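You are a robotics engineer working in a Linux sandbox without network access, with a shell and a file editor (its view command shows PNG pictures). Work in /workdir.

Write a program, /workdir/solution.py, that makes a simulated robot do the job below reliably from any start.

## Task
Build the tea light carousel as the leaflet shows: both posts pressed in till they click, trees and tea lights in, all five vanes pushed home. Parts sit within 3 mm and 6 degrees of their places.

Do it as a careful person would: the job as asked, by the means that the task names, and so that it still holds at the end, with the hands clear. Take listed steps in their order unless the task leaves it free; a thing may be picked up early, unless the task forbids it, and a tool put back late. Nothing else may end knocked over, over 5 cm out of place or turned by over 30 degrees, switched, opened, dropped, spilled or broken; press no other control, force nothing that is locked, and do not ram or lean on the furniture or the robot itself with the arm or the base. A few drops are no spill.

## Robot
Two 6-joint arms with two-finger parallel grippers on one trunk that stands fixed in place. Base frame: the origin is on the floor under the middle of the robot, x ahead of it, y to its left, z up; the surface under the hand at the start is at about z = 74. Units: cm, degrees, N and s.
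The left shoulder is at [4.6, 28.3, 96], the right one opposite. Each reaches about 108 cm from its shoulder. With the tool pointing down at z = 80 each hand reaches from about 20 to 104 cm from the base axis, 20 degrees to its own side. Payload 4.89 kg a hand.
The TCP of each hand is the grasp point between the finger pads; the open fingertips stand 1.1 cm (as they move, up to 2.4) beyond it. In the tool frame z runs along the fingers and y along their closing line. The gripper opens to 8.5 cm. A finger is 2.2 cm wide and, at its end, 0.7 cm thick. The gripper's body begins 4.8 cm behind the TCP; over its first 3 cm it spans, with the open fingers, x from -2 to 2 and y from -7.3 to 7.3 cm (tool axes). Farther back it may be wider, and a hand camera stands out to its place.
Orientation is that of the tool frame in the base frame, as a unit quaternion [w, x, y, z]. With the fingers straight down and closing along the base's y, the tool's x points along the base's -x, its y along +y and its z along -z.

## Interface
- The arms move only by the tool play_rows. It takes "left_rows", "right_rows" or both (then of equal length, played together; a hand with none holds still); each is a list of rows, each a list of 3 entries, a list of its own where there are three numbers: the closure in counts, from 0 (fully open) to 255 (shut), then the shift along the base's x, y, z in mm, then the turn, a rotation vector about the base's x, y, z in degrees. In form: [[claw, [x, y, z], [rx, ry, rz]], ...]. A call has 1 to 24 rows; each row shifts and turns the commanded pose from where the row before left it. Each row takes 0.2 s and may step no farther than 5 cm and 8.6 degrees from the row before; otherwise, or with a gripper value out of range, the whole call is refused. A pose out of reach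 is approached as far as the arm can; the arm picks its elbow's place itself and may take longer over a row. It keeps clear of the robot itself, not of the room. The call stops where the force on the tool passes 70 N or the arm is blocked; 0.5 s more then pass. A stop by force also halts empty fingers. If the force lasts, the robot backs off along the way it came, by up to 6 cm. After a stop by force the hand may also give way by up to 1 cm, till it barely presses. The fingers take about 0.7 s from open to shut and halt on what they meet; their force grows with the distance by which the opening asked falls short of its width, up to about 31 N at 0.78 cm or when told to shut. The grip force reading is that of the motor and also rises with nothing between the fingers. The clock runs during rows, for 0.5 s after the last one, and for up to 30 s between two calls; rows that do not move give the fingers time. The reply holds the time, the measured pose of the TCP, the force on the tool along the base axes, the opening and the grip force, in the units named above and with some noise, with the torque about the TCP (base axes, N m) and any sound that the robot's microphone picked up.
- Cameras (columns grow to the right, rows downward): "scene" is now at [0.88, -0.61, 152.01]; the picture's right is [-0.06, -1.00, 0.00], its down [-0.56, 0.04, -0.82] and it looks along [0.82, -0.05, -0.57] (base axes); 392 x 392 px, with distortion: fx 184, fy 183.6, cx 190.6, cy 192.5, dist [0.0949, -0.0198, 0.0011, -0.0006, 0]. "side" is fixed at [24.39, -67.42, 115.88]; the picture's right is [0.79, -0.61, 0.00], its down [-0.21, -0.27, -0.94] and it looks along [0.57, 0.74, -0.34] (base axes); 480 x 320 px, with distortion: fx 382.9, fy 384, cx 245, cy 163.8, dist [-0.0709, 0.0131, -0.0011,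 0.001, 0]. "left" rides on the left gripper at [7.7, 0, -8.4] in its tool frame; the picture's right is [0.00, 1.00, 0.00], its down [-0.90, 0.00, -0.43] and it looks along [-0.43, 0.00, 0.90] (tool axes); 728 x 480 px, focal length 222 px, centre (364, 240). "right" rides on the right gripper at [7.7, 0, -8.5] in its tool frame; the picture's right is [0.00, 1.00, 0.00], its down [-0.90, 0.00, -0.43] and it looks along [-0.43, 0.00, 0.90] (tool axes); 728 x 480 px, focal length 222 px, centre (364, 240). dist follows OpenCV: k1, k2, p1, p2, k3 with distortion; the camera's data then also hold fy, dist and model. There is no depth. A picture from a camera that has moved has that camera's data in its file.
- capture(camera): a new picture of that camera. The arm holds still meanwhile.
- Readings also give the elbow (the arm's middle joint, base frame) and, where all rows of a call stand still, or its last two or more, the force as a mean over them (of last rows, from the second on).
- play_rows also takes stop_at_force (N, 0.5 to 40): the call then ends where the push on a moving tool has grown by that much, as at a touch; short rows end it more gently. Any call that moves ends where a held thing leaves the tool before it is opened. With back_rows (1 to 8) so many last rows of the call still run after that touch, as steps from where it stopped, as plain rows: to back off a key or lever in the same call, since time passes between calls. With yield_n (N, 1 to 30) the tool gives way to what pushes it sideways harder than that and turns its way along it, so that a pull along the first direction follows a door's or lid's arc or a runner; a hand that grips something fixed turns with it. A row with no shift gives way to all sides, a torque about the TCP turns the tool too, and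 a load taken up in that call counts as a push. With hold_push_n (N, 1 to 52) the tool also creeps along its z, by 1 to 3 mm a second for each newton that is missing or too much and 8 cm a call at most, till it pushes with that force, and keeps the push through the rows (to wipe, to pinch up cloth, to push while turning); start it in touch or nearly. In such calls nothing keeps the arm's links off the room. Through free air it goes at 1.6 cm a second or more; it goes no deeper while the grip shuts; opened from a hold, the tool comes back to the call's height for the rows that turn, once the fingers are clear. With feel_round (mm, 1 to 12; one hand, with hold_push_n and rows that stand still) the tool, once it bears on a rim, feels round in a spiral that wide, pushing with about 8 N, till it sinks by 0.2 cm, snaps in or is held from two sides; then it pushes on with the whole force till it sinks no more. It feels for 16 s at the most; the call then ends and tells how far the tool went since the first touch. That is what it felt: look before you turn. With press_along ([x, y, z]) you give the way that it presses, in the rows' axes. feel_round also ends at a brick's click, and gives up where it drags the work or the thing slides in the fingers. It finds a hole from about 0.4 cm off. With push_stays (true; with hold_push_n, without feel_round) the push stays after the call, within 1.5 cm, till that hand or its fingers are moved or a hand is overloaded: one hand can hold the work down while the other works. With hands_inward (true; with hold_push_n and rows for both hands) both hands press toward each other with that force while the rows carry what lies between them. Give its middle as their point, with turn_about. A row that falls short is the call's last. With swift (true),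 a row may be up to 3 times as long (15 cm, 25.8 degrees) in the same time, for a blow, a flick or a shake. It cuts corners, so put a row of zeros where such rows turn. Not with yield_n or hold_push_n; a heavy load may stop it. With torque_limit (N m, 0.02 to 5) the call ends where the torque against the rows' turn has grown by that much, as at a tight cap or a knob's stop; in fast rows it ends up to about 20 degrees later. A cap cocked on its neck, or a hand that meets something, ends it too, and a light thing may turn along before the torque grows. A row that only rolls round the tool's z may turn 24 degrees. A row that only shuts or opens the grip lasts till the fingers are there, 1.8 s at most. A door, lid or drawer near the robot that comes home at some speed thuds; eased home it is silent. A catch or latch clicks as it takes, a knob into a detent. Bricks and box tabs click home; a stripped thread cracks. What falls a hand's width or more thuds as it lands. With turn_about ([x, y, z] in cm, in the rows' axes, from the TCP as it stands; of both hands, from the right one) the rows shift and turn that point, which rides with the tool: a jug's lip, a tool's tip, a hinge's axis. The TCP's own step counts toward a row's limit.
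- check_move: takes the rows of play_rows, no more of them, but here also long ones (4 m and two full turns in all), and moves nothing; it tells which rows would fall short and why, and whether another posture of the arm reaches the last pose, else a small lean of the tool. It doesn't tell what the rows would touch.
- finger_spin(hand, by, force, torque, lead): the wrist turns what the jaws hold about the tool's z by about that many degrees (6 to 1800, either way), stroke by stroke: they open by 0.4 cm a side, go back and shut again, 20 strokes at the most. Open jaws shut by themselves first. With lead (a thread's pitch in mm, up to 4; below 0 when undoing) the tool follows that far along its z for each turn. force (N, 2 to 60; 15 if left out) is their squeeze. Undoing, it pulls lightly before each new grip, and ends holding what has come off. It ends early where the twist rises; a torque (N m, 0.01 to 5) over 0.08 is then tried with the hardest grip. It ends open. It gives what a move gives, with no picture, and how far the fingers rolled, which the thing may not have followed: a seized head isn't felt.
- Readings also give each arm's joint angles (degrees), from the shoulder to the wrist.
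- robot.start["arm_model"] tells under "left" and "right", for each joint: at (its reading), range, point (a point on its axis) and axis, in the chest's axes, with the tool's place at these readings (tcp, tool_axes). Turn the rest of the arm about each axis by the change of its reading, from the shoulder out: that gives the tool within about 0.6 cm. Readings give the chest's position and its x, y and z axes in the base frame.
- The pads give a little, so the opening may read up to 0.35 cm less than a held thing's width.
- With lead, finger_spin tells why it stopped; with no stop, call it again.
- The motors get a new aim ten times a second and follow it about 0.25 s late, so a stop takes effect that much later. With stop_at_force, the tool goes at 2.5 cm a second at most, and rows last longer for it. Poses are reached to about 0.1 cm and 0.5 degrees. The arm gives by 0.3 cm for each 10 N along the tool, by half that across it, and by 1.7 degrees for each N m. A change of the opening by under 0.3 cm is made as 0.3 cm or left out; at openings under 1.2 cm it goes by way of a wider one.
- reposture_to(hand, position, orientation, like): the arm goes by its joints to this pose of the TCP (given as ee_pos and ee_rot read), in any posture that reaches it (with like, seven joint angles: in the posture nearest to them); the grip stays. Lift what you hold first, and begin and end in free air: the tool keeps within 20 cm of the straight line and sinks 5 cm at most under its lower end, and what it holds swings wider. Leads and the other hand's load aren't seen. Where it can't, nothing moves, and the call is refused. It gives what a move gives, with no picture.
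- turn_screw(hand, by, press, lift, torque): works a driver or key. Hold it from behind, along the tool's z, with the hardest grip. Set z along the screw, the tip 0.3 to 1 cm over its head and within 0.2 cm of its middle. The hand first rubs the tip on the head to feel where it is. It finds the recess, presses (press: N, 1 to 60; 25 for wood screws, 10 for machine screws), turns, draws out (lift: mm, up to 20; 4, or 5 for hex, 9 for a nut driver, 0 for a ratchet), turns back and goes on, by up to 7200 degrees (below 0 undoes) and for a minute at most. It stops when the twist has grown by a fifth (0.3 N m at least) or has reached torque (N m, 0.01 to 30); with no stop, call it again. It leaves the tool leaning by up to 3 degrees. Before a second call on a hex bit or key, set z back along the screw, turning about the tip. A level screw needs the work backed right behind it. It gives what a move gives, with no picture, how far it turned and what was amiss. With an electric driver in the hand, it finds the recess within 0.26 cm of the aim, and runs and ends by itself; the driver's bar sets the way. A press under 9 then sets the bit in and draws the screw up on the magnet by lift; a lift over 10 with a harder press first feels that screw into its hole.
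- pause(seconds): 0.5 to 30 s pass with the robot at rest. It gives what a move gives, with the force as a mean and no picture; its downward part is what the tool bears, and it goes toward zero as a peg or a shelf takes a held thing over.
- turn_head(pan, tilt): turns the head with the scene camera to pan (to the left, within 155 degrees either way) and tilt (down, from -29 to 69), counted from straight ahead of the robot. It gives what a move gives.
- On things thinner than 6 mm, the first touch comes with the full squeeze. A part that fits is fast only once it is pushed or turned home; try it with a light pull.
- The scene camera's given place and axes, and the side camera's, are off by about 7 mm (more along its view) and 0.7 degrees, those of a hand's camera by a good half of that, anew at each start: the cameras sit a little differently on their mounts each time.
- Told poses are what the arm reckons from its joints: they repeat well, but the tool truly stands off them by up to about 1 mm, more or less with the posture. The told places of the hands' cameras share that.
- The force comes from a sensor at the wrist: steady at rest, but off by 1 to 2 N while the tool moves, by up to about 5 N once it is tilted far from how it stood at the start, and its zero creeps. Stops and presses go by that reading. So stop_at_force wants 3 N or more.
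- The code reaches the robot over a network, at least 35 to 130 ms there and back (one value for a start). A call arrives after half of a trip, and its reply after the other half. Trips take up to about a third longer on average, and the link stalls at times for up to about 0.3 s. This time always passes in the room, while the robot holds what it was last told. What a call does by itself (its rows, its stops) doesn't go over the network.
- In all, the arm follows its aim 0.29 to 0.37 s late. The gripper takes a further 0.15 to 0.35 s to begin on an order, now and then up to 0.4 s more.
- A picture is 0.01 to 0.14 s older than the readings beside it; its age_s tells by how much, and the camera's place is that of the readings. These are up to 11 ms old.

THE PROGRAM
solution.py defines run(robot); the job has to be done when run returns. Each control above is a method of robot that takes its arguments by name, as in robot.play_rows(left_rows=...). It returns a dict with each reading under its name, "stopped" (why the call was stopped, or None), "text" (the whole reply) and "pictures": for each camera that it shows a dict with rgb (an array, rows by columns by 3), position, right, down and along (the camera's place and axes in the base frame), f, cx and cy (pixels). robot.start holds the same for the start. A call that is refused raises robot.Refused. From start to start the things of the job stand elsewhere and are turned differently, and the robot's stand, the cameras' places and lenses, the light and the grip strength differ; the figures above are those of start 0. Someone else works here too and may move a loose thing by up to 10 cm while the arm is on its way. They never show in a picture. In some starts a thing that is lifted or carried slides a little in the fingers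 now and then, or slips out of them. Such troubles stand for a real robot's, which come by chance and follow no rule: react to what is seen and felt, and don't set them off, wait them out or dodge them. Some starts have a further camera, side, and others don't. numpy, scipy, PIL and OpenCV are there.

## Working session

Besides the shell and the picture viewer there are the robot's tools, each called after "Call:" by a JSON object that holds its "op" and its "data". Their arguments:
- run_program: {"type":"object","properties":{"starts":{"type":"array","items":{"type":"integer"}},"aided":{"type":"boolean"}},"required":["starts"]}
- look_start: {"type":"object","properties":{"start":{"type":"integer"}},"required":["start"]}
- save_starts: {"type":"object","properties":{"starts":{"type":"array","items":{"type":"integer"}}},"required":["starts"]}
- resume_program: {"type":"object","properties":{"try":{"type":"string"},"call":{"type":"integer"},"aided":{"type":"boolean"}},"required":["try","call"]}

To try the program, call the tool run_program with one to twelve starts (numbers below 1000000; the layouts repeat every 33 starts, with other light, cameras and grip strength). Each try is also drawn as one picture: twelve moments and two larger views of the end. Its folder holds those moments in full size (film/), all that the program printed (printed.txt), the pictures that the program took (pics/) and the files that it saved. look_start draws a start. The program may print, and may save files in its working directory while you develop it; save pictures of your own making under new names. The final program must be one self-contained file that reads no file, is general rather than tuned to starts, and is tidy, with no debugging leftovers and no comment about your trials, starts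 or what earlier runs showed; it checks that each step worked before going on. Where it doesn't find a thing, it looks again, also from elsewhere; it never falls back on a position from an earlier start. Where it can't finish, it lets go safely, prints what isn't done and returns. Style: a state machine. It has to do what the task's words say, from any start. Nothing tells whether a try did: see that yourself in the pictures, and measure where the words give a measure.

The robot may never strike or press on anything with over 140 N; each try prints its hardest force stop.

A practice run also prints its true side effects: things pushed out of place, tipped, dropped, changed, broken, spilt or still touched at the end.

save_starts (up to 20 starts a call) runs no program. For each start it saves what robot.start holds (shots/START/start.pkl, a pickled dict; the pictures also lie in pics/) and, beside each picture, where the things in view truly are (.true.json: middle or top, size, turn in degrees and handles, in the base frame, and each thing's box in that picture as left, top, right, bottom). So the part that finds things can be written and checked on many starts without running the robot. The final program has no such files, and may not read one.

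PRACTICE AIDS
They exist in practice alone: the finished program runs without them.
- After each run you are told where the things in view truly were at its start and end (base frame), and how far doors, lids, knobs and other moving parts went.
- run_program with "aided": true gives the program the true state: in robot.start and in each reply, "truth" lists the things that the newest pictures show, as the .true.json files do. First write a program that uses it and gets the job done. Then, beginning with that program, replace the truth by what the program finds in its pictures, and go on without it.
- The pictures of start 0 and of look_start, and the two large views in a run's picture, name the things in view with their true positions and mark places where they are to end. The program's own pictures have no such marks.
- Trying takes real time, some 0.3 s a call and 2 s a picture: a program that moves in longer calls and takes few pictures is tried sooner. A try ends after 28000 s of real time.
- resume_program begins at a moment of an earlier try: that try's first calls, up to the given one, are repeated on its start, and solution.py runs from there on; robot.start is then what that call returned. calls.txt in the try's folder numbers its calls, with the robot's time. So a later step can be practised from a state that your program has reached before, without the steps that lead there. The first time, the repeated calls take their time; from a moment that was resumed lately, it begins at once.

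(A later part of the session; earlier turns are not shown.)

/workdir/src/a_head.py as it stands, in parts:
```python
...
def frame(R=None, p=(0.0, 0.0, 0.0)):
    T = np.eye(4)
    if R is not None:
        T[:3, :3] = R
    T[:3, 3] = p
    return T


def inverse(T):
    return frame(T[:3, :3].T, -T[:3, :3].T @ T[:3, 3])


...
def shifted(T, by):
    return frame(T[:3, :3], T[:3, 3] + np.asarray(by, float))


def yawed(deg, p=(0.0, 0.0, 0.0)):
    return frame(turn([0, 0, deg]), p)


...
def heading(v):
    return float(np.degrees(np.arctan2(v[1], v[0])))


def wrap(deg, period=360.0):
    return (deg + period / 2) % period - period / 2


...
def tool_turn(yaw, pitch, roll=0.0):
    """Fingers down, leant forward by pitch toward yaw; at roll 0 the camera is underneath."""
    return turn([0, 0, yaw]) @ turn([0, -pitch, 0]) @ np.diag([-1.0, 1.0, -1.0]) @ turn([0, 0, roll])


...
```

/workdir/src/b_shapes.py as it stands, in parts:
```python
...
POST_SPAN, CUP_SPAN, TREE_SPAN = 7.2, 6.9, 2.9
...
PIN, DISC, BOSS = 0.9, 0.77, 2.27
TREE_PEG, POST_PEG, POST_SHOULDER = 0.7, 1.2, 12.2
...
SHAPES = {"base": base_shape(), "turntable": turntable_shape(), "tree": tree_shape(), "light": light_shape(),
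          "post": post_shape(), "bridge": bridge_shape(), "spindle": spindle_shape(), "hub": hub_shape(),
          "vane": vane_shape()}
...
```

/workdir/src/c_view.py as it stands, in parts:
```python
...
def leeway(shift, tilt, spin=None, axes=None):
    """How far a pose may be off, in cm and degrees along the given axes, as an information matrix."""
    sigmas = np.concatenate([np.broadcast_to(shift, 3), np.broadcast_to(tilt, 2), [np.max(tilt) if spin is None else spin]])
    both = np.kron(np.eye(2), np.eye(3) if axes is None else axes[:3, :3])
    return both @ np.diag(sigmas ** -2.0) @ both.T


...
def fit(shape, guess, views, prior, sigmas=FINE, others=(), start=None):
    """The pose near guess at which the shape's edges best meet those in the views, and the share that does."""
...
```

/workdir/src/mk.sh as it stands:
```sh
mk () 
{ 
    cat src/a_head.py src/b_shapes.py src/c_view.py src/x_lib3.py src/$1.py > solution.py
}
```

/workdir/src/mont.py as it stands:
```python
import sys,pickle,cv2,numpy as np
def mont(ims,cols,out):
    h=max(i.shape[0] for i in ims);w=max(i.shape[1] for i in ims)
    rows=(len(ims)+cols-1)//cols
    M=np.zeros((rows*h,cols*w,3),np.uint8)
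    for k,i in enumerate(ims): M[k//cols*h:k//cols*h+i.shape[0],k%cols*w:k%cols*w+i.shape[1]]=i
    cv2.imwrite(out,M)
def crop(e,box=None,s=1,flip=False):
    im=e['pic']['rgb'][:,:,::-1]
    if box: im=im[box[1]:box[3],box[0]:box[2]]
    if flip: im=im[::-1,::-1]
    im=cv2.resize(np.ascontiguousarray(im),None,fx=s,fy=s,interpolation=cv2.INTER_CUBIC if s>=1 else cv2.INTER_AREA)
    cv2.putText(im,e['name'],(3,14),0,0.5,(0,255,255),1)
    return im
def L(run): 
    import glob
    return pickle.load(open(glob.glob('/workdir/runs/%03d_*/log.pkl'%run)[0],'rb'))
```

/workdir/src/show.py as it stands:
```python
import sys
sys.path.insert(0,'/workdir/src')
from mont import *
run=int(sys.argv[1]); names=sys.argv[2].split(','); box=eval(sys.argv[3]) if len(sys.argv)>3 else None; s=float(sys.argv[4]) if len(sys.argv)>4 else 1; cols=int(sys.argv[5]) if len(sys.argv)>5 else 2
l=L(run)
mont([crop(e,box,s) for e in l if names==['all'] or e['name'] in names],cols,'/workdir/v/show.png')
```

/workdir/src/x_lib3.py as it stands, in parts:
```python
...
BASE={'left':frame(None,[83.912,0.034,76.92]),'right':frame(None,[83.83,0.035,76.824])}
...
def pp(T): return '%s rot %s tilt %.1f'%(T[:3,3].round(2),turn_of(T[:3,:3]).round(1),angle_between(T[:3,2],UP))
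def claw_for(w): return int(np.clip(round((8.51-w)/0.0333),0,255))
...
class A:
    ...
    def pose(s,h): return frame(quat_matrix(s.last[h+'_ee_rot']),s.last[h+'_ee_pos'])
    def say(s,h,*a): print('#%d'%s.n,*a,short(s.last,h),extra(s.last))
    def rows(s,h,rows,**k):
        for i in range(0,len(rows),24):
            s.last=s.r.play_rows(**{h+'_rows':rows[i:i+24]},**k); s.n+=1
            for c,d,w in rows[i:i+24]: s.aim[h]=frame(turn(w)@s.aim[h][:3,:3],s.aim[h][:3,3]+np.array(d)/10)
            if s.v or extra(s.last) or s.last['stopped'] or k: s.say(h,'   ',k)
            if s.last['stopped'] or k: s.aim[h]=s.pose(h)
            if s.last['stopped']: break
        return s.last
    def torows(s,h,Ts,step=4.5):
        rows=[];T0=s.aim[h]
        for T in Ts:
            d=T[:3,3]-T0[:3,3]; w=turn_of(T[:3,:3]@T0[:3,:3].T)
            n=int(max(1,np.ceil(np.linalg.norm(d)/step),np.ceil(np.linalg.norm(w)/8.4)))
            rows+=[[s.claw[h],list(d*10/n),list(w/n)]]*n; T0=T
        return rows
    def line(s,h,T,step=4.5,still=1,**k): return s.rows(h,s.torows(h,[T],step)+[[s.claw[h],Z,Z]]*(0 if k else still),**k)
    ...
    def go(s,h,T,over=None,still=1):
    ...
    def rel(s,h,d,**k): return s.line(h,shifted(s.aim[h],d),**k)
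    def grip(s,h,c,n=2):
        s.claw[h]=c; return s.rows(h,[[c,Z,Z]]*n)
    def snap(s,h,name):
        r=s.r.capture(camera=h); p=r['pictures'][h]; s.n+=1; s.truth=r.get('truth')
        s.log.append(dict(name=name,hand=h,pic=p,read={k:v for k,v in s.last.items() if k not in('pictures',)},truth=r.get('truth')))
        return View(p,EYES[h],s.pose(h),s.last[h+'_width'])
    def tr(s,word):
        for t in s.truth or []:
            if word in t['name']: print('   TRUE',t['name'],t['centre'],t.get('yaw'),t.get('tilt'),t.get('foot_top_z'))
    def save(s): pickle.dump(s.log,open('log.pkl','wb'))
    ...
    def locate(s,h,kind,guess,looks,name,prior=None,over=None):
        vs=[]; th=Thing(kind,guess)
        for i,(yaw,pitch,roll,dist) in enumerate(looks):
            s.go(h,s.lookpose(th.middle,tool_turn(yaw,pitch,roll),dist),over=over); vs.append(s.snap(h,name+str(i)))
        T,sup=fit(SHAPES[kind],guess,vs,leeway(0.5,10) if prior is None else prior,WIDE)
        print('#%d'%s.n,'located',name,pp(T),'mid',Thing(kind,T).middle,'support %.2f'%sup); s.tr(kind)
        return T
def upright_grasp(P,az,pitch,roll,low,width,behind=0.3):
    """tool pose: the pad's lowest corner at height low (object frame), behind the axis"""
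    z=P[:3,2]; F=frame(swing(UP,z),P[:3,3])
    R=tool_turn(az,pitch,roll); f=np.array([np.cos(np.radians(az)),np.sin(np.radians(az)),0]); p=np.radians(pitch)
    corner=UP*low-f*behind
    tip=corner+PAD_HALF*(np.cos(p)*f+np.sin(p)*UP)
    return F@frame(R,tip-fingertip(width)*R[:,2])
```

Call:
{"op": "resume_program", "data": {"try": "008_start0", "call": 12, "aided": true}}

```text
start 0: the program ran to its end; ended at 57 s after 28 calls; force stops 0; side effects: none; picture: runs/009_start0/film.png
truly, at the start (base frame, cm): carousel turntable middle [73.7, 25.9, 76.5], turned 100.0 degrees; wooden tree middle [78.0, 34.0, 77.5], turned 178.0 degrees; beeswax tea light middle [68.4, -19.0, 75.7], turned -90.0 degrees; wooden tree middle [82.0, 16.9, 77.5], turned 5.0 degrees; beeswax tea light middle [75.2, -38.1, 75.4], turned 61.0 degrees; carousel bridge middle [64.9, -6.7, 75.4], turned -107.0 degrees; carousel spindle middle [90.4, 26.0, 82.4], turned -90.0 degrees; carousel hub middle [79.6, -14.5, 75.9], turned -176.0 degrees; carousel vane middle [89.7, -17.5, 75.7], turned 0.0 degrees; carousel vane middle [89.7, -24.5, 75.7], turned 0.0 degrees; carousel vane middle [89.7, -31.5, 75.7], turned 0.0 degrees; carousel vane middle [78.7, -24.5, 75.7], turned 0.0 degrees; carousel vane middle [78.7, -31.5, 75.7], turned 0.0 degrees; carousel post middle [90.4, 33.0, 81.7], turned -90.0 degrees; carousel post middle [90.4, 19.0, 81.7], turned -90.0 degrees; carousel project board middle [80.4, 0.0, 75.1], turned -90.0 degrees
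truly, at the end (base frame, cm): carousel turntable middle [83.9, 0.0, 78.6], turned 94.0 degrees; wooden tree middle [78.0, 34.0, 77.5], turned 178.0 degrees; beeswax tea light middle [68.4, -19.0, 75.7], turned -90.0 degrees; wooden tree middle [82.0, 16.9, 77.5], turned 5.0 degrees; beeswax tea light middle [75.2, -38.1, 75.4], turned 61.0 degrees; carousel bridge middle [64.9, -6.7, 75.4], turned -107.0 degrees; carousel spindle middle [90.4, 26.0, 82.4], turned -90.0 degrees; carousel hub middle [79.6, -14.5, 75.9], turned -176.0 degrees; carousel vane middle [89.7, -17.5, 75.7], turned 0.0 degrees; carousel vane middle [89.7, -24.5, 75.7], turned 0.0 degrees; carousel vane middle [89.7, -31.5, 75.7], turned 0.0 degrees; carousel vane middle [78.7, -24.5, 75.7], turned 0.0 degrees; carousel vane middle [78.7, -31.5, 75.7], turned 0.0 degrees; carousel post middle [90.4, 33.0, 81.7], turned -90.0 degrees; carousel post middle [90.4, 19.0, 81.7], turned -90.0 degrees; carousel base middle [83.9, 0.0, 76.4], turned -90.0 degrees
#5 located turn [73.68 26.23 75.89] rot [ 10.   11.  113.3] tilt 12.6 mid [73.83 26.27 76.56] support 0.82
   TRUE carousel turntable [73.9, 26.2, 76.5] 113.0 13 [73.9, 79.2]
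#7 at l t36.0 p[73.89, 26.52, 79.48] f[-1.0, 1.7, 0.8] tq[-0.2, -0.1, -0.05] w4.00 g0.1 stop=None 
#9 gripped l t37.8 p[73.89, 26.52, 79.5] f[-0.7, 1.7, 1.2] tq[-0.19, -0.08, -0.05] w2.16 g30.6 stop=None 
#11 lifted l t39.1 p[74.09, 26.59, 80.48] f[-0.2, 1.3, -0.2] tq[-0.17, -0.02, -0.07] w2.16 g31.2 stop=None 
   TRUE carousel turntable [74.1, 26.3, 77.5] 113.0 13 [74.9, 80.1]
#13 lifted l t40.3 p[74.34, 26.71, 81.46] f[-1.0, 2.1, -0.4] tq[-0.27, -0.15, -0.09] w2.16 g30.6 stop=None 
   TRUE carousel turntable [74.3, 26.4, 78.5] 113.0 13 [75.9, 81.1]
#15 lifted l t41.5 p[74.55, 26.69, 82.47] f[-1.3, 0.2, -0.4] tq[-0.02, -0.19, 0.0] w2.16 g30.5 stop=None 
   TRUE carousel turntable [74.5, 26.4, 79.5] 113.0 13 [76.9, 82.1]
in hand 0.8497360453498689 [ 0.01 -0.03 -0.07] rot [ 0.4  0.  -0.4] tilt 0.4
in hand 0.7423277523316714 [83.95 -0.01 79.27] rot [-0.4  0.5 94.9] tilt 0.6
   TRUE carousel turntable [83.9, 0.0, 79.9] 95.0 0 [78.3, 81.6]
#20     {'stop_at_force': 4} l t48.9 p[83.38, 0.26, 81.55] f[-1.4, 1.4, 1.2] tq[-0.12, -0.15, -0.03] w2.12 g31.1 stop=stopped in row 12 (left hand): the force on the tool changed by as much as was asked; the commanded pose now lies on the row's line, as far along as the tool got stopped in row 12 (left hand): the force on the tool changed by as much as was asked; the commanded pose now lies on the row's line, as far along as the tool got
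   TRUE carousel turntable [83.9, 0.0, 78.6] 94.0 0 [77.0, 80.2]
   TRUE carousel base [83.9, 0.0, 76.4] -90.0 0 [74.9, 77.9]
expected [83.9  -0.   77.93] rot [-0.1  0.3 95.2] tilt 0.3
in hand 0.7473588019019713 [83.93  0.01 77.92] rot [ 0.4  0.1 94.2] tilt 0.4
#22 open l t50.5 p[83.38, 0.26, 81.55] f[-1.3, 1.2, 1.1] tq[-0.1, -0.1, -0.03] w4.05 g0.0 stop=None 
   TRUE carousel turntable [83.9, 0.0, 78.6] 94.0 0 [77.0, 80.2]
#28 located turnset [83.94  0.01 77.93] rot [-0.3 -0.3 93.7] tilt 0.4 mid [83.93  0.01 78.61] support 0.75
   TRUE carousel turntable [83.9, 0.0, 78.6] 94.0 0 [77.0, 80.2]
```

```bash
cd /workdir; tail -3 runs/009_start0/calls.txt; cat >> src/x_lib3.py <<'EOF'
def pick(a,h,kind,P,az,pitch,roll,low,width,name,over=88,lift=3,behind=0.3,claw=255,extra_open=1.8):
    G=upright_grasp(P,az,pitch,roll,low,width,behind)
    a.claw[h]=claw_for(width+extra_open)
    a.go(h,shifted(G,P[:3,2]*lift),over=over); a.line(h,G,step=1.5); a.say(h,'at'); a.snap(h,name+'_pre')
    a.grip(h,claw); a.say(h,'gripped'); v=a.snap(h,name+'_grip')
    a.rel(h,P[:3,2]*lift,step=1); a.say(h,'lifted'); v=a.snap(h,name+'_lift')
    H=inverse(G)@P
    T,sup=fit(SHAPES[kind],v.tool@H,[v],leeway(0.1,2,0.1)); print('in hand',sup,pp(inverse(v.tool@H)@T)); a.tr(kind)
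    if a.last[h+'_width']<0.2: raise SystemExit('lost')
    return inverse(v.tool)@T
def goal_for(H,goal,az):
    return min((goal@yawed(y) for y in range(0,360,2)),key=lambda g:abs(wrap(heading((g@inverse(H))[:3,2])-az)))
def put(a,h,kind,H,goal,depth,name,over=88,force=4,release=True,up=4):
    T=shifted(goal@inverse(H),[0,0,depth+0.4])
    a.go(h,shifted(T,[0,0,1.5]),over=over); a.line(h,T); v=a.snap(h,name+'_over')
    P,sup=fit(SHAPES[kind],v.tool@H,[v],leeway(0.1,2,0.1)); print('over',sup,pp(P),'goal',pp(goal)); a.tr(kind)
    a.rel(h,[0,0,-depth-0.8],step=0.15,stop_at_force=force); v=a.snap(h,name+'_down'); a.tr(kind); a.tr('base'); a.tr('turntable')
    print('expected', pp(v.tool@H))
    if release:
        a.grip(h,claw_for(a.last[h+'_width']+1.0)); a.say(h,'open'); a.snap(h,name+'_open'); a.tr(kind)
        a.rel(h,[0,0,up])
EOF
cat > src/e1.py <<'EOF'

def run(robot):
    a=A(robot,{'left':claw_for(4),'right':0}); h='left'
    try: job(a,h)
    except SystemExit as e: print(e)
    finally: a.save()
def job(a,h):
    TT=yawed(93.7,[83.93,0.01,77.92])
    for i,(c,sg,az) in enumerate((((82,16.9),-1,-10),((78,34),1,-10))):
        P=a.locate(h,'tree',frame(None,[*c,74.9]),[(az,35,0,15),(az,25,-100,17)],'tree%d'%i,leeway(0.5,3,0.1),over=91)
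        H=pick(a,h,'tree',P,az,30,0,0.85,2.16,'tree%d'%i,over=88,lift=4)
        goal=goal_for(H,TT@frame(None,[sg*TREE_SPAN,0,DISC-TREE_PEG]),-62)
        put(a,h,'tree',H,goal,TREE_PEG,'tree%d'%i,over=88,up=5)
    a.go(h,frame(tool_turn(0,20),[68,20,96]),over=92)
    h='right'
    for i,(c,sg,az) in enumerate((((68.4,-19,74.9),1,15),((75.2,-38.1,74.7),-1,5))):
        P=a.locate(h,'light',frame(None,c),[(az,25,0,15),(az,15,100,17)],'light%d'%i,leeway(0.5,15,0.1),over=90)
        H=pick(a,h,'light',P,az,25,0,0.55,3.8,'light%d'%i,over=88,lift=4)
        goal=goal_for(H,BASE[h]@frame(None,[sg*CUP_SPAN,0,0.0]),(85,5)[i])
        put(a,h,'light',H,goal,0.4,'light%d'%i,over=88,up=5)
EOF
. src/mk.sh; mk e1
```

```text
38 53.1 s capture
39 56.9 s play_rows
40 57.0 s capture
```

Call:
{"op": "resume_program", "data": {"try": "009_start0", "call": 39, "aided": true}}

```text
start 0: the program ran to its end; ended at 136 s after 50 calls; force stops 0; side effects: none; picture: runs/010_start0/film.png
truly, at the start (base frame, cm): carousel turntable middle [73.7, 25.9, 76.5], turned 100.0 degrees; wooden tree middle [78.0, 34.0, 77.5], turned 178.0 degrees; beeswax tea light middle [68.4, -19.0, 75.7], turned -90.0 degrees; wooden tree middle [82.0, 16.9, 77.5], turned 5.0 degrees; beeswax tea light middle [75.2, -38.1, 75.4], turned 61.0 degrees; carousel bridge middle [64.9, -6.7, 75.4], turned -107.0 degrees; carousel spindle middle [90.4, 26.0, 82.4], turned -90.0 degrees; carousel hub middle [79.6, -14.5, 75.9], turned -176.0 degrees; carousel vane middle [89.7, -17.5, 75.7], turned 0.0 degrees; carousel vane middle [89.7, -24.5, 75.7], turned 0.0 degrees; carousel vane middle [89.7, -31.5, 75.7], turned 0.0 degrees; carousel vane middle [78.7, -24.5, 75.7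], turned 0.0 degrees; carousel vane middle [78.7, -31.5, 75.7], turned 0.0 degrees; carousel post middle [90.4, 33.0, 81.7], turned -90.0 degrees; carousel post middle [90.4, 19.0, 81.7], turned -90.0 degrees; carousel project board middle [80.4, 0.0, 75.1], turned -90.0 degrees
truly, at the end (base frame, cm): carousel turntable middle [83.9, -2.4, 78.5], turned 31.0 degrees; wooden tree middle [83.8, 2.9, 79.5], turned 122.0 degrees; beeswax tea light middle [68.2, -19.0, 75.7], turned -88.0 degrees; wooden tree middle [85.1, 13.9, 75.8], turned 58.0 degrees; beeswax tea light middle [75.2, -38.2, 75.3], turned 61.0 degrees; carousel bridge middle [64.9, -6.7, 75.4], turned -107.0 degrees; carousel spindle middle [90.4, 26.0, 82.4], turned -90.0 degrees; carousel hub middle [79.6, -14.5, 75.9], turned -176.0 degrees; carousel vane middle [89.7, -17.5, 75.7], turned 0.0 degrees; carousel vane middle [89.7, -24.5, 75.7], turned 0.0 degrees; carousel vane middle [89.7, -31.5, 75.7], turned 0.0 degrees; carousel vane middle [78.7, -24.5, 75.7], turned 0.0 degrees; carousel vane middle [78.7, -31.5, 75.7], turned 0.0 degrees; carousel post middle [90.4, 33.0, 81.7], turned -90.0 degrees; carousel post middle [90.4, 19.0, 81.7], turned -90.0 degrees; carousel project board middle [80.4, 0.0, 75.1], turned -90.0 degrees
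9 lifted l t104.6 p[77.41, 34.11, 82.46] f[-1.3, 1.2, 1.3] tq[-0.12, -0.07, -0.09] w2.21 g30.6 stop=None 
in hand 0.7843935702303579 [ 0.09  0.   -0.05] rot [-0.2  0.5 -0. ] tilt 0.5
   TRUE wooden tree [78.1, 34.0, 81.5] 178.0 1 [78.9, 84.1]
   TRUE wooden tree [85.1, 13.9, 75.8] 58.0 99 [73.9, 77.8]
over 0.8064359090958717 [83.79  2.84 79.  ] rot [  0.5   0.4 -52.3] tilt 0.6 goal [83.74  2.9  77.99] rot [  0.    0.  -52.3] tilt 0.0
   TRUE wooden tree [83.8, 2.9, 81.7] 126.0 1 [79.1, 84.2]
   TRUE wooden tree [85.1, 13.9, 75.8] 58.0 99 [73.9, 77.8]
#34     {'stop_at_force': 4} l t111.8 p[83.46, 3.39, 81.07] f[-1.2, 1.0, 0.7] tq[-0.04, -0.12, 0.04] w2.21 g30.9 stop=None 
   TRUE wooden tree [83.8, 2.9, 80.1] 126.0 1 [77.5, 82.7]
   TRUE wooden tree [85.1, 13.9, 75.8] 58.0 99 [73.9, 77.8]
   TRUE carousel base [83.9, 0.0, 76.4] -90.0 0 [74.9, 77.9]
   TRUE carousel turntable [84.0, -2.4, 78.5] 31.0 7 [76.3, 80.8]
expected [83.81  2.83 77.54] rot [  0.2  -0.  -52.3] tilt 0.2
#36 open l t113.5 p[83.46, 3.39, 81.08] f[-1.2, 1.0, 0.9] tq[-0.05, -0.12, 0.05] w3.24 g0.0 stop=None 
   TRUE wooden tree [83.8, 2.9, 79.5] 122.0 0 [76.9, 82.0]
   TRUE wooden tree [85.1, 13.9, 75.8] 58.0 99 [73.9, 77.8]
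#43 located light0 [ 68.51 -19.03  74.71] rot [-2.4 -2.6  0. ] tilt 3.5 mid [ 68.46 -18.99  75.81] support 0.90
   TRUE beeswax tea light [68.4, -19.0, 75.7] -90.0 0 [74.9, 76.5]
   TRUE beeswax tea light [75.2, -38.2, 75.3] 61.0 19 [73.8, 76.9]
#45 at r t132.0 p[68.07, -18.98, 77.8] f[-0.4, -0.4, 0.5] tq[0.03, -0.01, 0.06] w5.59 g0.0 stop=None 
#47 gripped r t133.9 p[68.06, -18.98, 77.82] f[-0.8, -0.2, 0.6] tq[-0.01, -0.05, 0.02] w3.73 g30.5 stop=None 
#49     {} r t135.5 p[67.89, -18.85, 81.65] f[-0.5, -0.2, 0.2] tq[0.01, -0.04, 0.02] w0.00 g23.4 stop=stopped in row 5 (right hand): the held thing left the tool; the commanded pose is now the measured one stopped in row 5 (right hand): the held thing left the tool; the commanded pose is now the measured one
#49 lifted r t135.5 p[67.89, -18.85, 81.65] f[-0.5, -0.2, 0.2] tq[0.01, -0.04, 0.02] w0.00 g23.4 stop=stopped in row 5 (right hand): the held thing left the tool; the commanded pose is now the measured one stopped in row 5 (right hand): the held thing left the tool; the commanded pose is now the measured one
in hand 0.18658124538738674 [0.01 0.   0.02] rot [0.1 0.3 0. ] tilt 0.3
   TRUE beeswax tea light [68.2, -19.0, 75.7] -88.0 0 [74.9, 76.5]
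   TRUE beeswax tea light [75.2, -38.2, 75.3] 61.0 19 [73.8, 76.9]
lost
```

```bash
cd /workdir; cat runs/010_start0/printed.txt | cut -c1-330; python3 src/show.py 10 tree0_pre,tree0_grip,tree0_lift,tree0_over,tree0_down,tree0_open "(214,120,514,340)" 1.7 3
```

```text
#4 located tree0 [81.02 16.51 75.47] rot [-13.3   2.9   0. ] tilt 13.6 mid [81.14 17.11 78.  ] support 0.27
   TRUE wooden tree [78.0, 34.0, 77.5] 178.0 0 [74.9, 80.0]
   TRUE wooden tree [84.8, 14.5, 76.0] 47.0 90 [74.4, 77.5]
#6 at l t72.3 p[80.75, 17.56, 79.9] f[-3.4, 5.9, 21.3] tq[-0.2, -0.03, -0.1] w3.80 g2.4 stop=None 
#8 gripped l t74.3 p[80.81, 17.52, 80.03] f[-1.5, 5.2, 23.0] tq[-0.25, -0.06, -0.08] w2.16 g30.1 stop=None 
#10 lifted l t76.4 p[80.86, 18.3, 82.82] f[-1.3, 1.1, 0.7] tq[-0.07, -0.09, -0.05] w2.16 g30.8 stop=None 
in hand 0.392514834641416 [-0.18  0.02 -0.23] rot [-0.1 -3.6 -0.9] tilt 3.6
   TRUE wooden tree [78.0, 34.0, 77.5] 178.0 0 [74.9, 80.0]
   TRUE wooden tree [85.1, 13.9, 75.8] 58.0 99 [73.9, 77.8]
over 0.4878997001480039 [84.19 -2.79 79.16] rot [  0.3  -2.9 -52.3] tilt 2.8 goal [84.12 -2.88 77.99] rot [  0.    0.  -52.3] tilt 0.0
   TRUE wooden tree [78.0, 34.0, 77.5] 178.0 0 [74.9, 80.0]
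   TRUE wooden tree [85.1, 13.9, 75.8] 58.0 99 [73.9, 77.8]
#15     {'stop_at_force': 4} l t83.5 p[84.11, -2.77, 81.38] f[-1.2, 1.3, 0.6] tq[-0.11, -0.13, 0.02] w2.16 g30.8 stop=None 
   TRUE wooden tree [78.0, 34.0, 77.5] 178.0 0 [74.9, 80.0]
   TRUE wooden tree [85.1, 13.9, 75.8] 58.0 99 [73.9, 77.8]
   TRUE carousel base [83.9, 0.0, 76.4] -90.0 0 [74.9, 77.9]
   TRUE carousel turntable [83.9, -2.4, 78.6] 32.0 1 [76.9, 80.4]
expected [84.14 -2.93 77.65] rot [ -0.3  -0.2 -52.3] tilt 0.3
#17 open l t85.1 p[84.11, -2.77, 81.38] f[-1.0, 1.6, 1.0] tq[-0.15, -0.1, 0.01] w3.13 g0.1 stop=None 
   TRUE wooden tree [78.0, 34.0, 77.5] 178.0 0 [74.9, 80.0]
   TRUE wooden tree [85.1, 13.9, 75.8] 58.0 99 [73.9, 77.8]
#23 located tree1 [77.91 34.07 75.01] rot [ 0.4 -0.4 -0. ] tilt 0.6 mid [77.89 34.05 77.61] support 0.73
   TRUE wooden tree [78.0, 34.0, 77.5] 178.0 0 [74.9, 80.0]
   TRUE wooden tree [85.1, 13.9, 75.8] 58.0 99 [73.9, 77.8]
#25 at l t100.7 p[77.33, 34.12, 78.44] f[-1.9, 0.8, 1.5] tq[-0.05, -0.16, -0.04] w3.91 g0.1 stop=None 
#27 gripped l t102.5 p[77.33, 34.13, 78.45] f[-1.7, 1.0, 1.4] tq[-0.08, -0.14, -0.04] w2.21 g30.7 stop=None 
#29 lifted l t104.6 p[77.41, 34.11, 82.46] f[-1.3, 1.2, 1.3] tq[-0.12, -0.07, -0.09] w2.21 g30.6 stop=None 
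in hand 0.7843935702303579 [ 0.09  0.   -0.05] rot [-0.2  0.5 -0. ] tilt 0.5
   TRUE wooden tree [78.1, 34.0, 81.5] 178.0 1 [78.9, 84.1]
   TRUE wooden tree [85.1, 13.9, 75.8] 58.0 99 [73.9, 77.8]
over 0.8064359090958717 [83.79  2.84 79.  ] rot [  0.5   0.4 -52.3] tilt 0.6 goal [83.74  2.9  77.99] rot [  0.    0.  -52.3] tilt 0.0
   TRUE wooden tree [83.8, 2.9, 81.7] 126.0 1 [79.1, 84.2]
   TRUE wooden tree [85.1, 13.9, 75.8] 58.0 99 [73.9, 77.8]
#34     {'stop_at_force': 4} l t111.8 p[83.46, 3.39, 81.07] f[-1.2, 1.0, 0.7] tq[-0.04, -0.12, 0.04] w2.21 g30.9 stop=None 
   TRUE wooden tree [83.8, 2.9, 80.1] 126.0 1 [77.5, 82.7]
   TRUE wooden tree [85.1, 13.9, 75.8] 58.0 99 [73.9, 77.8]
   TRUE carousel base [83.9, 0.0, 76.4] -90.0 0 [74.9, 77.9]
   TRUE carousel turntable [84.0, -2.4, 78.5] 31.0 7 [76.3, 80.8]
expected [83.81  2.83 77.54] rot [  0.2  -0.  -52.3] tilt 0.2
#36 open l t113.5 p[83.46, 3.39, 81.08] f[-1.2, 1.0, 0.9] tq[-0.05, -0.12, 0.05] w3.24 g0.0 stop=None 
   TRUE wooden tree [83.8, 2.9, 79.5] 122.0 0 [76.9, 82.0]
   TRUE wooden tree [85.1, 13.9, 75.8] 58.0 99 [73.9, 77.8]
#43 located light0 [ 68.51 -19.03  74.71] rot [-2.4 -2.6  0. ] tilt 3.5 mid [ 68.46 -18.99  75.81] support 0.90
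   TRUE beeswax tea light [68.4, -19.0, 75.7] -90.0 0 [74.9, 76.5]
   TRUE beeswax tea light [75.2, -38.2, 75.3] 61.0 19 [73.8, 76.9]
#45 at r t132.0 p[68.07, -18.98, 77.8] f[-0.4, -0.4, 0.5] tq[0.03, -0.01, 0.06] w5.59 g0.0 stop=None 
#47 gripped r t133.9 p[68.06, -18.98, 77.82] f[-0.8, -0.2, 0.6] tq[-0.01, -0.05, 0.02] w3.73 g30.5 stop=None 
#49     {} r t135.5 p[67.89, -18.85, 81.65] f[-0.5, -0.2, 0.2] tq[0.01, -0.04, 0.02] w0.00 g23.4 stop=stopped in row 5 (right hand): the held thing left the tool; the commanded pose is now the measured one stopped in row 5 (right hand): the held thing left the tool; the commanded pose is now the measured one
#49 lifted r t135.5 p[67.89, -18.85, 81.65] f[-0.5, -0.2, 0.2] tq[0.01, -0.04, 0.02] w0.00 g23.4 stop=stopped in row 5 (right hand): the held thing left the tool; the commanded pose is now the measured one stopped in row 5 (right hand): the held thing left the tool; the commanded pose is now the measured one
in hand 0.18658124538738674 [0.01 0.   0.02] rot [0.1 0.3 0. ] tilt 0.3
   TRUE beeswax tea light [68.2, -19.0, 75.7] -88.0 0 [74.9, 76.5]
   TRUE beeswax tea light [75.2, -38.2, 75.3] 61.0 19 [73.8, 76.9]
lost
```

View /workdir/v/show.png

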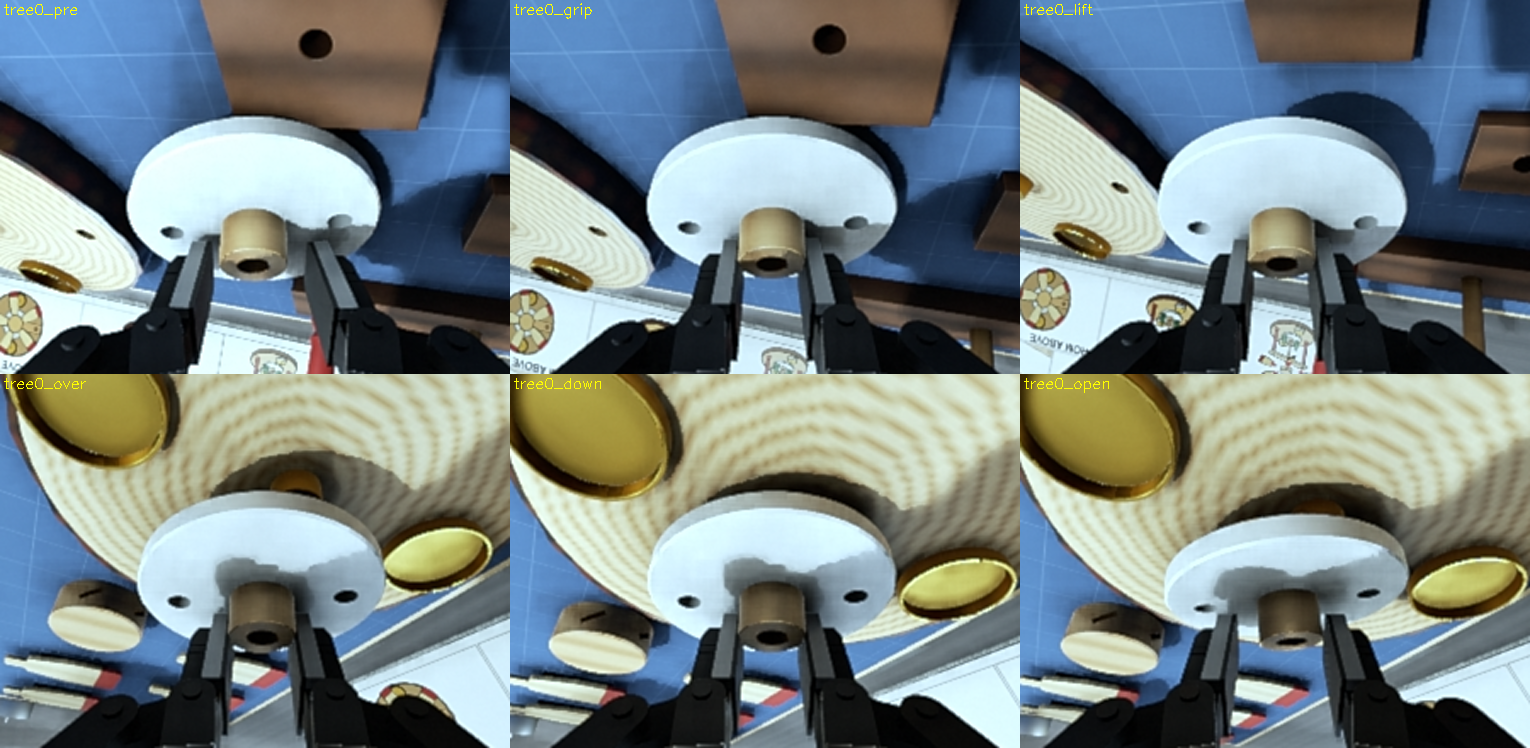

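```bash
cd /workdir; python3 src/show.py 10 light0_pre,light0_grip,light0_lift,tree1_grip,tree1_lift,tree1_over "(214,120,514,340)" 1.7 3; cat runs/010_start0/calls.txt | head -42 | tr '\n' ';'; echo; cat runs/009_start0/calls.txt | tr '\n' ';'; ls runs/010_start0 runs/010_start0/film
```

```text
1 2.7 s play_rows;2 2.8 s capture;3 8.5 s play_rows;4 9.4 s play_rows;5 9.6 s capture;6 16.0 s play_rows;7 17.3 s play_rows;8 18.8 s play_rows;9 18.9 s capture;10 20.6 s play_rows;11 20.8 s capture;12 22.4 s play_rows;13 24.6 s play_rows;14 26.3 s play_rows;15 26.4 s capture;16 30.5 s play_rows;17 30.6 s capture;18 34.7 s play_rows;19 36.0 s play_rows;20 36.1 s capture;21 37.8 s play_rows;22 37.9 s capture;23 39.1 s play_rows;24 39.2 s capture;25 40.3 s play_rows;26 40.4 s capture;27 41.5 s play_rows;28 41.6 s capture;29 43.7 s play_rows;30 44.8 s play_rows;31 44.9 s capture;32 48.1 s play_rows;33 48.2 s capture;34 49.9 s play_rows;35 50.0 s capture;36 51.2 s play_rows;37 52.5 s play_rows;38 52.6 s capture;39 56.3 s play_rows;40 60.6 s play_rows;41 60.7 s capture;42 65.3 s play_rows;
1 2.7 s play_rows;2 2.8 s capture;3 8.5 s play_rows;4 9.4 s play_rows;5 9.6 s capture;6 16.0 s play_rows;7 17.3 s play_rows;8 18.8 s play_rows;9 18.9 s capture;10 20.6 s play_rows;11 20.8 s capture;12 22.4 s play_rows;13 24.6 s play_rows;14 26.3 s play_rows;15 26.4 s capture;16 30.5 s play_rows;17 30.6 s capture;18 34.7 s play_rows;19 36.0 s play_rows;20 36.1 s capture;21 37.8 s play_rows;22 37.9 s capture;23 39.1 s play_rows;24 39.2 s capture;25 40.3 s play_rows;26 40.4 s capture;27 41.5 s play_rows;28 41.6 s capture;29 44.6 s play_rows;30 45.7 s play_rows;31 45.8 s capture;32 48.9 s play_rows;33 49.0 s capture;34 50.5 s play_rows;35 50.6 s capture;36 51.7 s play_rows;37 53.0 s play_rows;38 53.1 s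 capture;39 56.9 s play_rows;40 57.0 s capture;runs/010_start0:
calls.txt
film
film.png
log.pkl
pics
printed.txt
solution.py

runs/010_start0/film:
00_21s.png
01_35s.png
02_40s.png
03_56s.png
04_65s.png
05_80s.png
06_85s.png
07_99s.png
08_105s.png
09_119s.png
10_126s.png
11_136s.png
```

View /workdir/v/show.png

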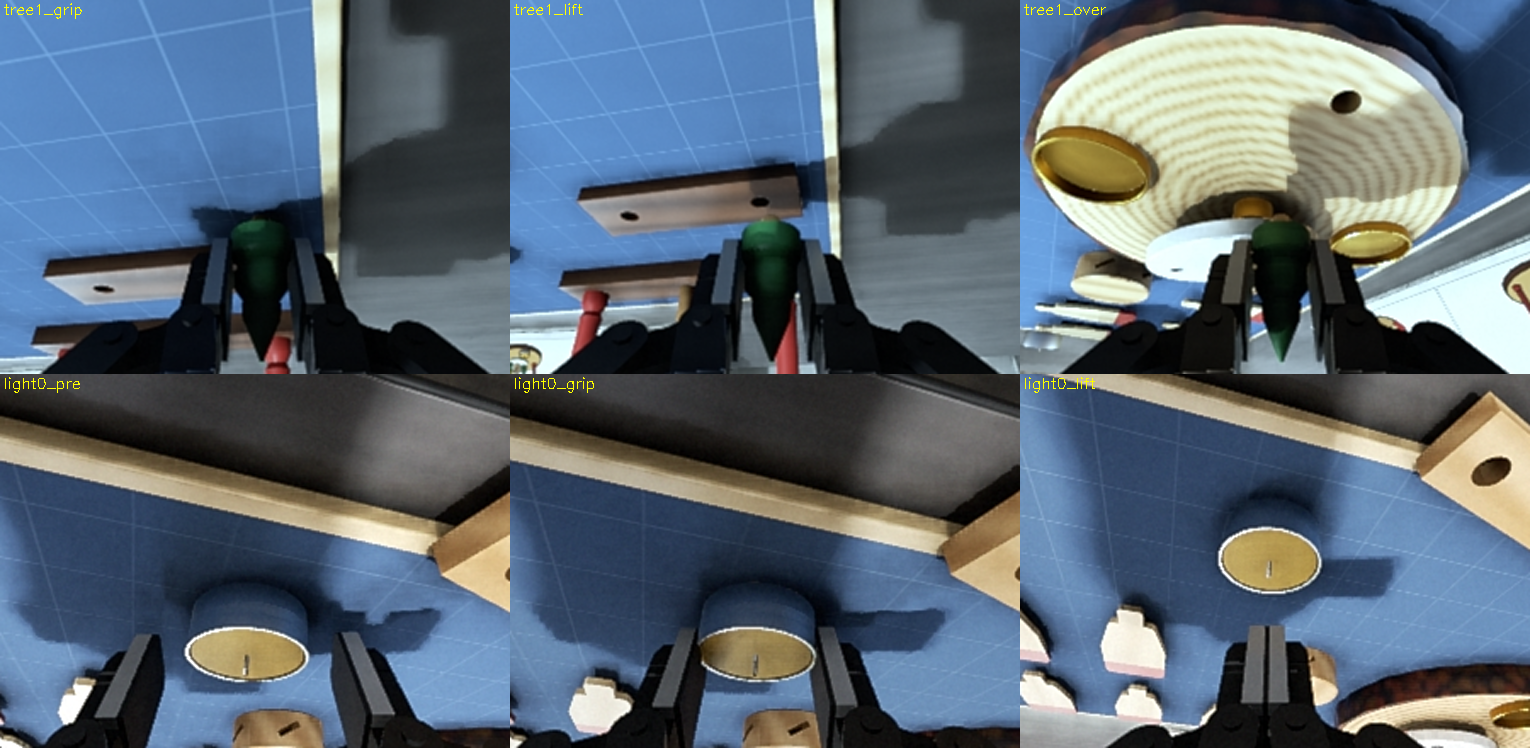

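```bash
cd /workdir; cat > src/e2.py <<'EOF'

def run(robot):
    a=A(robot); h='right'
    try: job(a,h)
    except SystemExit as e: print(e)
    finally: a.save()
def near(a,word,p):
    c=[t for t in a.truth if word in t['name']]
    return min(c,key=lambda t:np.linalg.norm(np.array(t['centre'])-p))
def job(a,h):
    a.say=lambda *x:None
    for word,width,half in (('light',3.8,0.8),('hub',5.2,1.0)):
      a.snap(h,'s'); p=np.array(near(a,word,[68,-15,75])['centre'])
      for i,(low,pitch) in enumerate([(0.15,20),(0.15,20),(0.55,25),(0.15,10),(0.55,25),(0.15,30),(0.15,20)]):
        P=frame(None,p-[0,0,half]); G=upright_grasp(P,15,pitch,0,low,width)
        a.claw[h]=claw_for(width+1.6)
        a.go(h,shifted(G,[0,0,3]),over=82); a.line(h,G,step=1.5); a.grip(h,255); a.snap(h,'g')
        out='%s low %.2f pitch %d w%.2f g%.1f:'%(word,low,pitch,a.last[h+'_width'],a.last[h+'_grip_force'])
        rel0=np.array(near(a,word,p)['centre'])-a.pose(h)[:3,3]; lost=False
        for d in ([0,0,3],[-4,-4,0],[4,4,0]):
            a.rel(h,d,step=1); a.snap(h,'m'); t=near(a,word,a.pose(h)[:3,3]); 
            out+=' | %s tilt %d w%.2f'%((np.array(t['centre'])-a.pose(h)[:3,3]-rel0).round(1),t['tilt'],a.last[h+'_width'])
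            if a.last['stopped']: out+=' LOST '+a.last['stopped'][:18]; lost=True; break
        print(out)
        if not lost: a.rel(h,[0,0,-3.2],step=0.4,stop_at_force=4)
        a.grip(h,0); a.rel(h,[0,0,4]); a.snap(h,'s'); t=near(a,word,p); p=np.array(t['centre'])
        if t['tilt']>5: print(t); break
    a.log=[]
EOF
. src/mk.sh; mk e2
```

```text
(no output)
```

Call:
{"op": "run_program", "data": {"starts": [0], "aided": true}}

```text
start 0: the program ran to its end; ended at 241 s after 197 calls; force stops 0; side effects: none; picture: runs/011_start0/film.png
truly, at the start (base frame, cm): carousel turntable middle [73.7, 25.9, 76.5], turned 100.0 degrees; wooden tree middle [78.0, 34.0, 77.5], turned 178.0 degrees; beeswax tea light middle [68.4, -19.0, 75.7], turned -90.0 degrees; wooden tree middle [82.0, 16.9, 77.5], turned 5.0 degrees; beeswax tea light middle [75.2, -38.1, 75.4], turned 61.0 degrees; carousel bridge middle [64.9, -6.7, 75.4], turned -107.0 degrees; carousel spindle middle [90.4, 26.0, 82.4], turned -90.0 degrees; carousel hub middle [79.6, -14.5, 75.9], turned -176.0 degrees; carousel vane middle [89.7, -17.5, 75.7], turned 0.0 degrees; carousel vane middle [89.7, -24.5, 75.7], turned 0.0 degrees; carousel vane middle [89.7, -31.5, 75.7], turned 0.0 degrees; carousel vane middle [78.7, -24.5, 75.7], turned 0.0 degrees; carousel vane middle [78.7, -31.5, 75.7], turned 0.0 degrees; carousel post middle [90.4, 33.0, 81.7], turned -90.0 degrees; carousel post middle [90.4, 19.0, 81.7], turned -90.0 degrees; carousel project board middle [80.4, 0.0, 75.1], turned -90.0 degrees
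truly, at the end (base frame, cm): carousel turntable middle [73.7, 25.9, 76.5], turned 100.0 degrees; wooden tree middle [78.0, 34.0, 77.5], turned 178.0 degrees; beeswax tea light middle [68.1, -19.9, 75.7], turned -88.0 degrees; wooden tree middle [82.0, 16.9, 77.5], turned 5.0 degrees; beeswax tea light middle [75.2, -38.2, 75.3], turned 61.0 degrees; carousel bridge middle [64.9, -6.7, 75.4], turned -107.0 degrees; carousel spindle middle [90.4, 26.0, 82.4], turned -90.0 degrees; carousel hub middle [79.9, -14.8, 75.9], turned -178.0 degrees; carousel vane middle [89.7, -17.5, 75.7], turned 0.0 degrees; carousel vane middle [89.7, -24.5, 75.7], turned 0.0 degrees; carousel vane middle [89.7, -31.5, 75.7], turned 0.0 degrees; carousel vane middle [78.7, -24.5, 75.7], turned 0.0 degrees; carousel vane middle [78.7, -31.5, 75.7], turned 0.0 degrees; carousel post middle [90.4, 33.0, 81.7], turned -90.0 degrees; carousel post middle [90.4, 19.0, 81.7], turned -90.0 degrees; carousel base middle [83.9, 0.0, 76.4], turned -90.0 degrees
light low 0.15 pitch 20 w3.68 g29.9: | [0. 0. 0.] tilt 0 w3.68 | [0.1 0.1 0. ] tilt 0 w3.68 | [-0.  0. -0.] tilt 0 w3.68
light low 0.15 pitch 20 w3.68 g31.0: | [0. 0. 0.] tilt 0 w3.68 | [-0.  0.  0.] tilt 0 w3.68 | [-0.  -0.1 -0.1] tilt 0 w3.68
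light low 0.55 pitch 25 w3.68 g30.3: | [-0.  0. -0.] tilt 0 w3.68 | [0.1 0.  0. ] tilt 0 w3.68 | [0. 0. 0.] tilt 0 w3.68
light low 0.15 pitch 10 w3.68 g31.3: | [-0.  0. -0.] tilt 0 w3.63 | [ 0. -0.  0.] tilt 0 w3.63 | [-0. -0.  0.] tilt 0 w3.63
light low 0.55 pitch 25 w3.68 g30.2: | [0. 0. 0.] tilt 0 w3.68 | [0.  0.1 0.1] tilt 0 w3.68 | [-0.5 -0.5 -3. ] tilt 0 w2.55 LOST stopped in row 7 (
light low 0.15 pitch 30 w3.63 g30.7: | [-0.  0. -0.] tilt 0 w3.63 | [-0.1  0.1  0.1] tilt 0 w3.63 | [-0.1  0.1 -0. ] tilt 0 w3.63
light low 0.15 pitch 20 w3.63 g30.8: | [-0.  0. -0.] tilt 0 w3.63 | [ 0.  0. -0.] tilt 1 w3.63 | [0. 0. 0.] tilt 0 w3.63
hub low 0.15 pitch 20 w5.15 g29.7: | [ 0.  0. -0.] tilt 0 w5.15 | [0.1 0.1 0. ] tilt 0 w5.15 | [0.1 0.  0. ] tilt 0 w5.15
hub low 0.15 pitch 20 w5.15 g30.8: | [-0.  0.  0.] tilt 0 w5.15 | [ 0.1 -0.   0. ] tilt 0 w5.15 | [-0. -0.  0.] tilt 0 w5.15
hub low 0.55 pitch 25 w5.15 g30.7: | [ 0. -0.  0.] tilt 0 w5.15 | [-0.1 -0.1 -0. ] tilt 0 w5.15 | [ 0.1 -0.   0. ] tilt 0 w5.15
hub low 0.15 pitch 10 w5.15 g30.4: | [-0.  0. -0.] tilt 0 w5.15 | [-0.1  0.1 -0.1] tilt 0 w5.15 | [ 0. -0. -0.] tilt 0 w5.15
hub low 0.55 pitch 25 w5.15 g30.7: | [-0.  0. -0.] tilt 0 w5.15 | [-0.1 -0.   0. ] tilt 0 w5.15 | [-0.  0. -0.] tilt 0 w5.15
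hub low 0.15 pitch 30 w5.15 g30.8: | [ 0. -0.  0.] tilt 0 w5.15 | [-0. -0.  0.] tilt 0 w5.15 | [ 0. -0.  0.] tilt 0 w5.15
hub low 0.15 pitch 20 w5.15 g31.3: | [ 0. -0. -0.] tilt 1 w5.15 | [ 0. -0. -0.] tilt 1 w5.15 | [ 0.1 -0.   0. ] tilt 1 w5.15
```

```bash
cd /workdir; cat > src/e2.py <<'EOF'

def run(robot):
    a=A(robot); h='right'
    try: job(a,h)
    except SystemExit as e: print(e)
def near(a,word,p):
    c=[t for t in a.truth if word in t['name']]
    return min(c,key=lambda t:np.linalg.norm(np.array(t['centre'])-p))
def job(a,h):
    a.say=lambda *x:None
    word,width,half='hub',5.2,1.0
    a.truth=[t for t in a.r.start['truth']]
    p=np.array(near(a,word,[68,-15,75])['centre']); res=''
    for i in range(14):
        low,pitch=(0.15,20) if i%2 else (0.9,25)
        P=frame(None,p-[0,0,half]); G=upright_grasp(P,15,pitch,0,low,width)
        a.claw[h]=claw_for(width+1.2)
        a.go(h,shifted(G,[0,0,3]),over=82,still=0); a.line(h,G,step=1.5); a.grip(h,255)
        rel0=p-a.pose(h)[:3,3]; t0=a.last['time']
        r=a.rows(h,a.torows(h,[shifted(G,d) for d in ([0,0,3],[-3,-3,4],[0,0,4],[-3,-3,4],[0,0,4],[0,0,3])],1.5))
        lost=bool(r['stopped']); a.snap(h,'m'); t=near(a,word,p); d=np.array(t['centre'])-a.pose(h)[:3,3]-rel0
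        if lost or np.abs(d).max()>0.2 or t['tilt']>2: res+=' [%d low %.2f d%s tilt %d w%.2f %s t0 %.0f]'%(i,low,d.round(1),t['tilt'],r[h+'_width'],(r['stopped'] or '')[:18],t0)
        else: res+=' .'
        if not lost: a.rel(h,[0,0,-3.2],step=0.4,stop_at_force=4)
        a.grip(h,0,1); a.rel(h,[0,0,4],still=0); a.snap(h,'s'); t=near(a,word,p); p=np.array(t['centre'])
        if t['tilt']>5: res+=str(t); break
    print(res)
EOF
. src/mk.sh; mk e2
```

```text
(no output)
```

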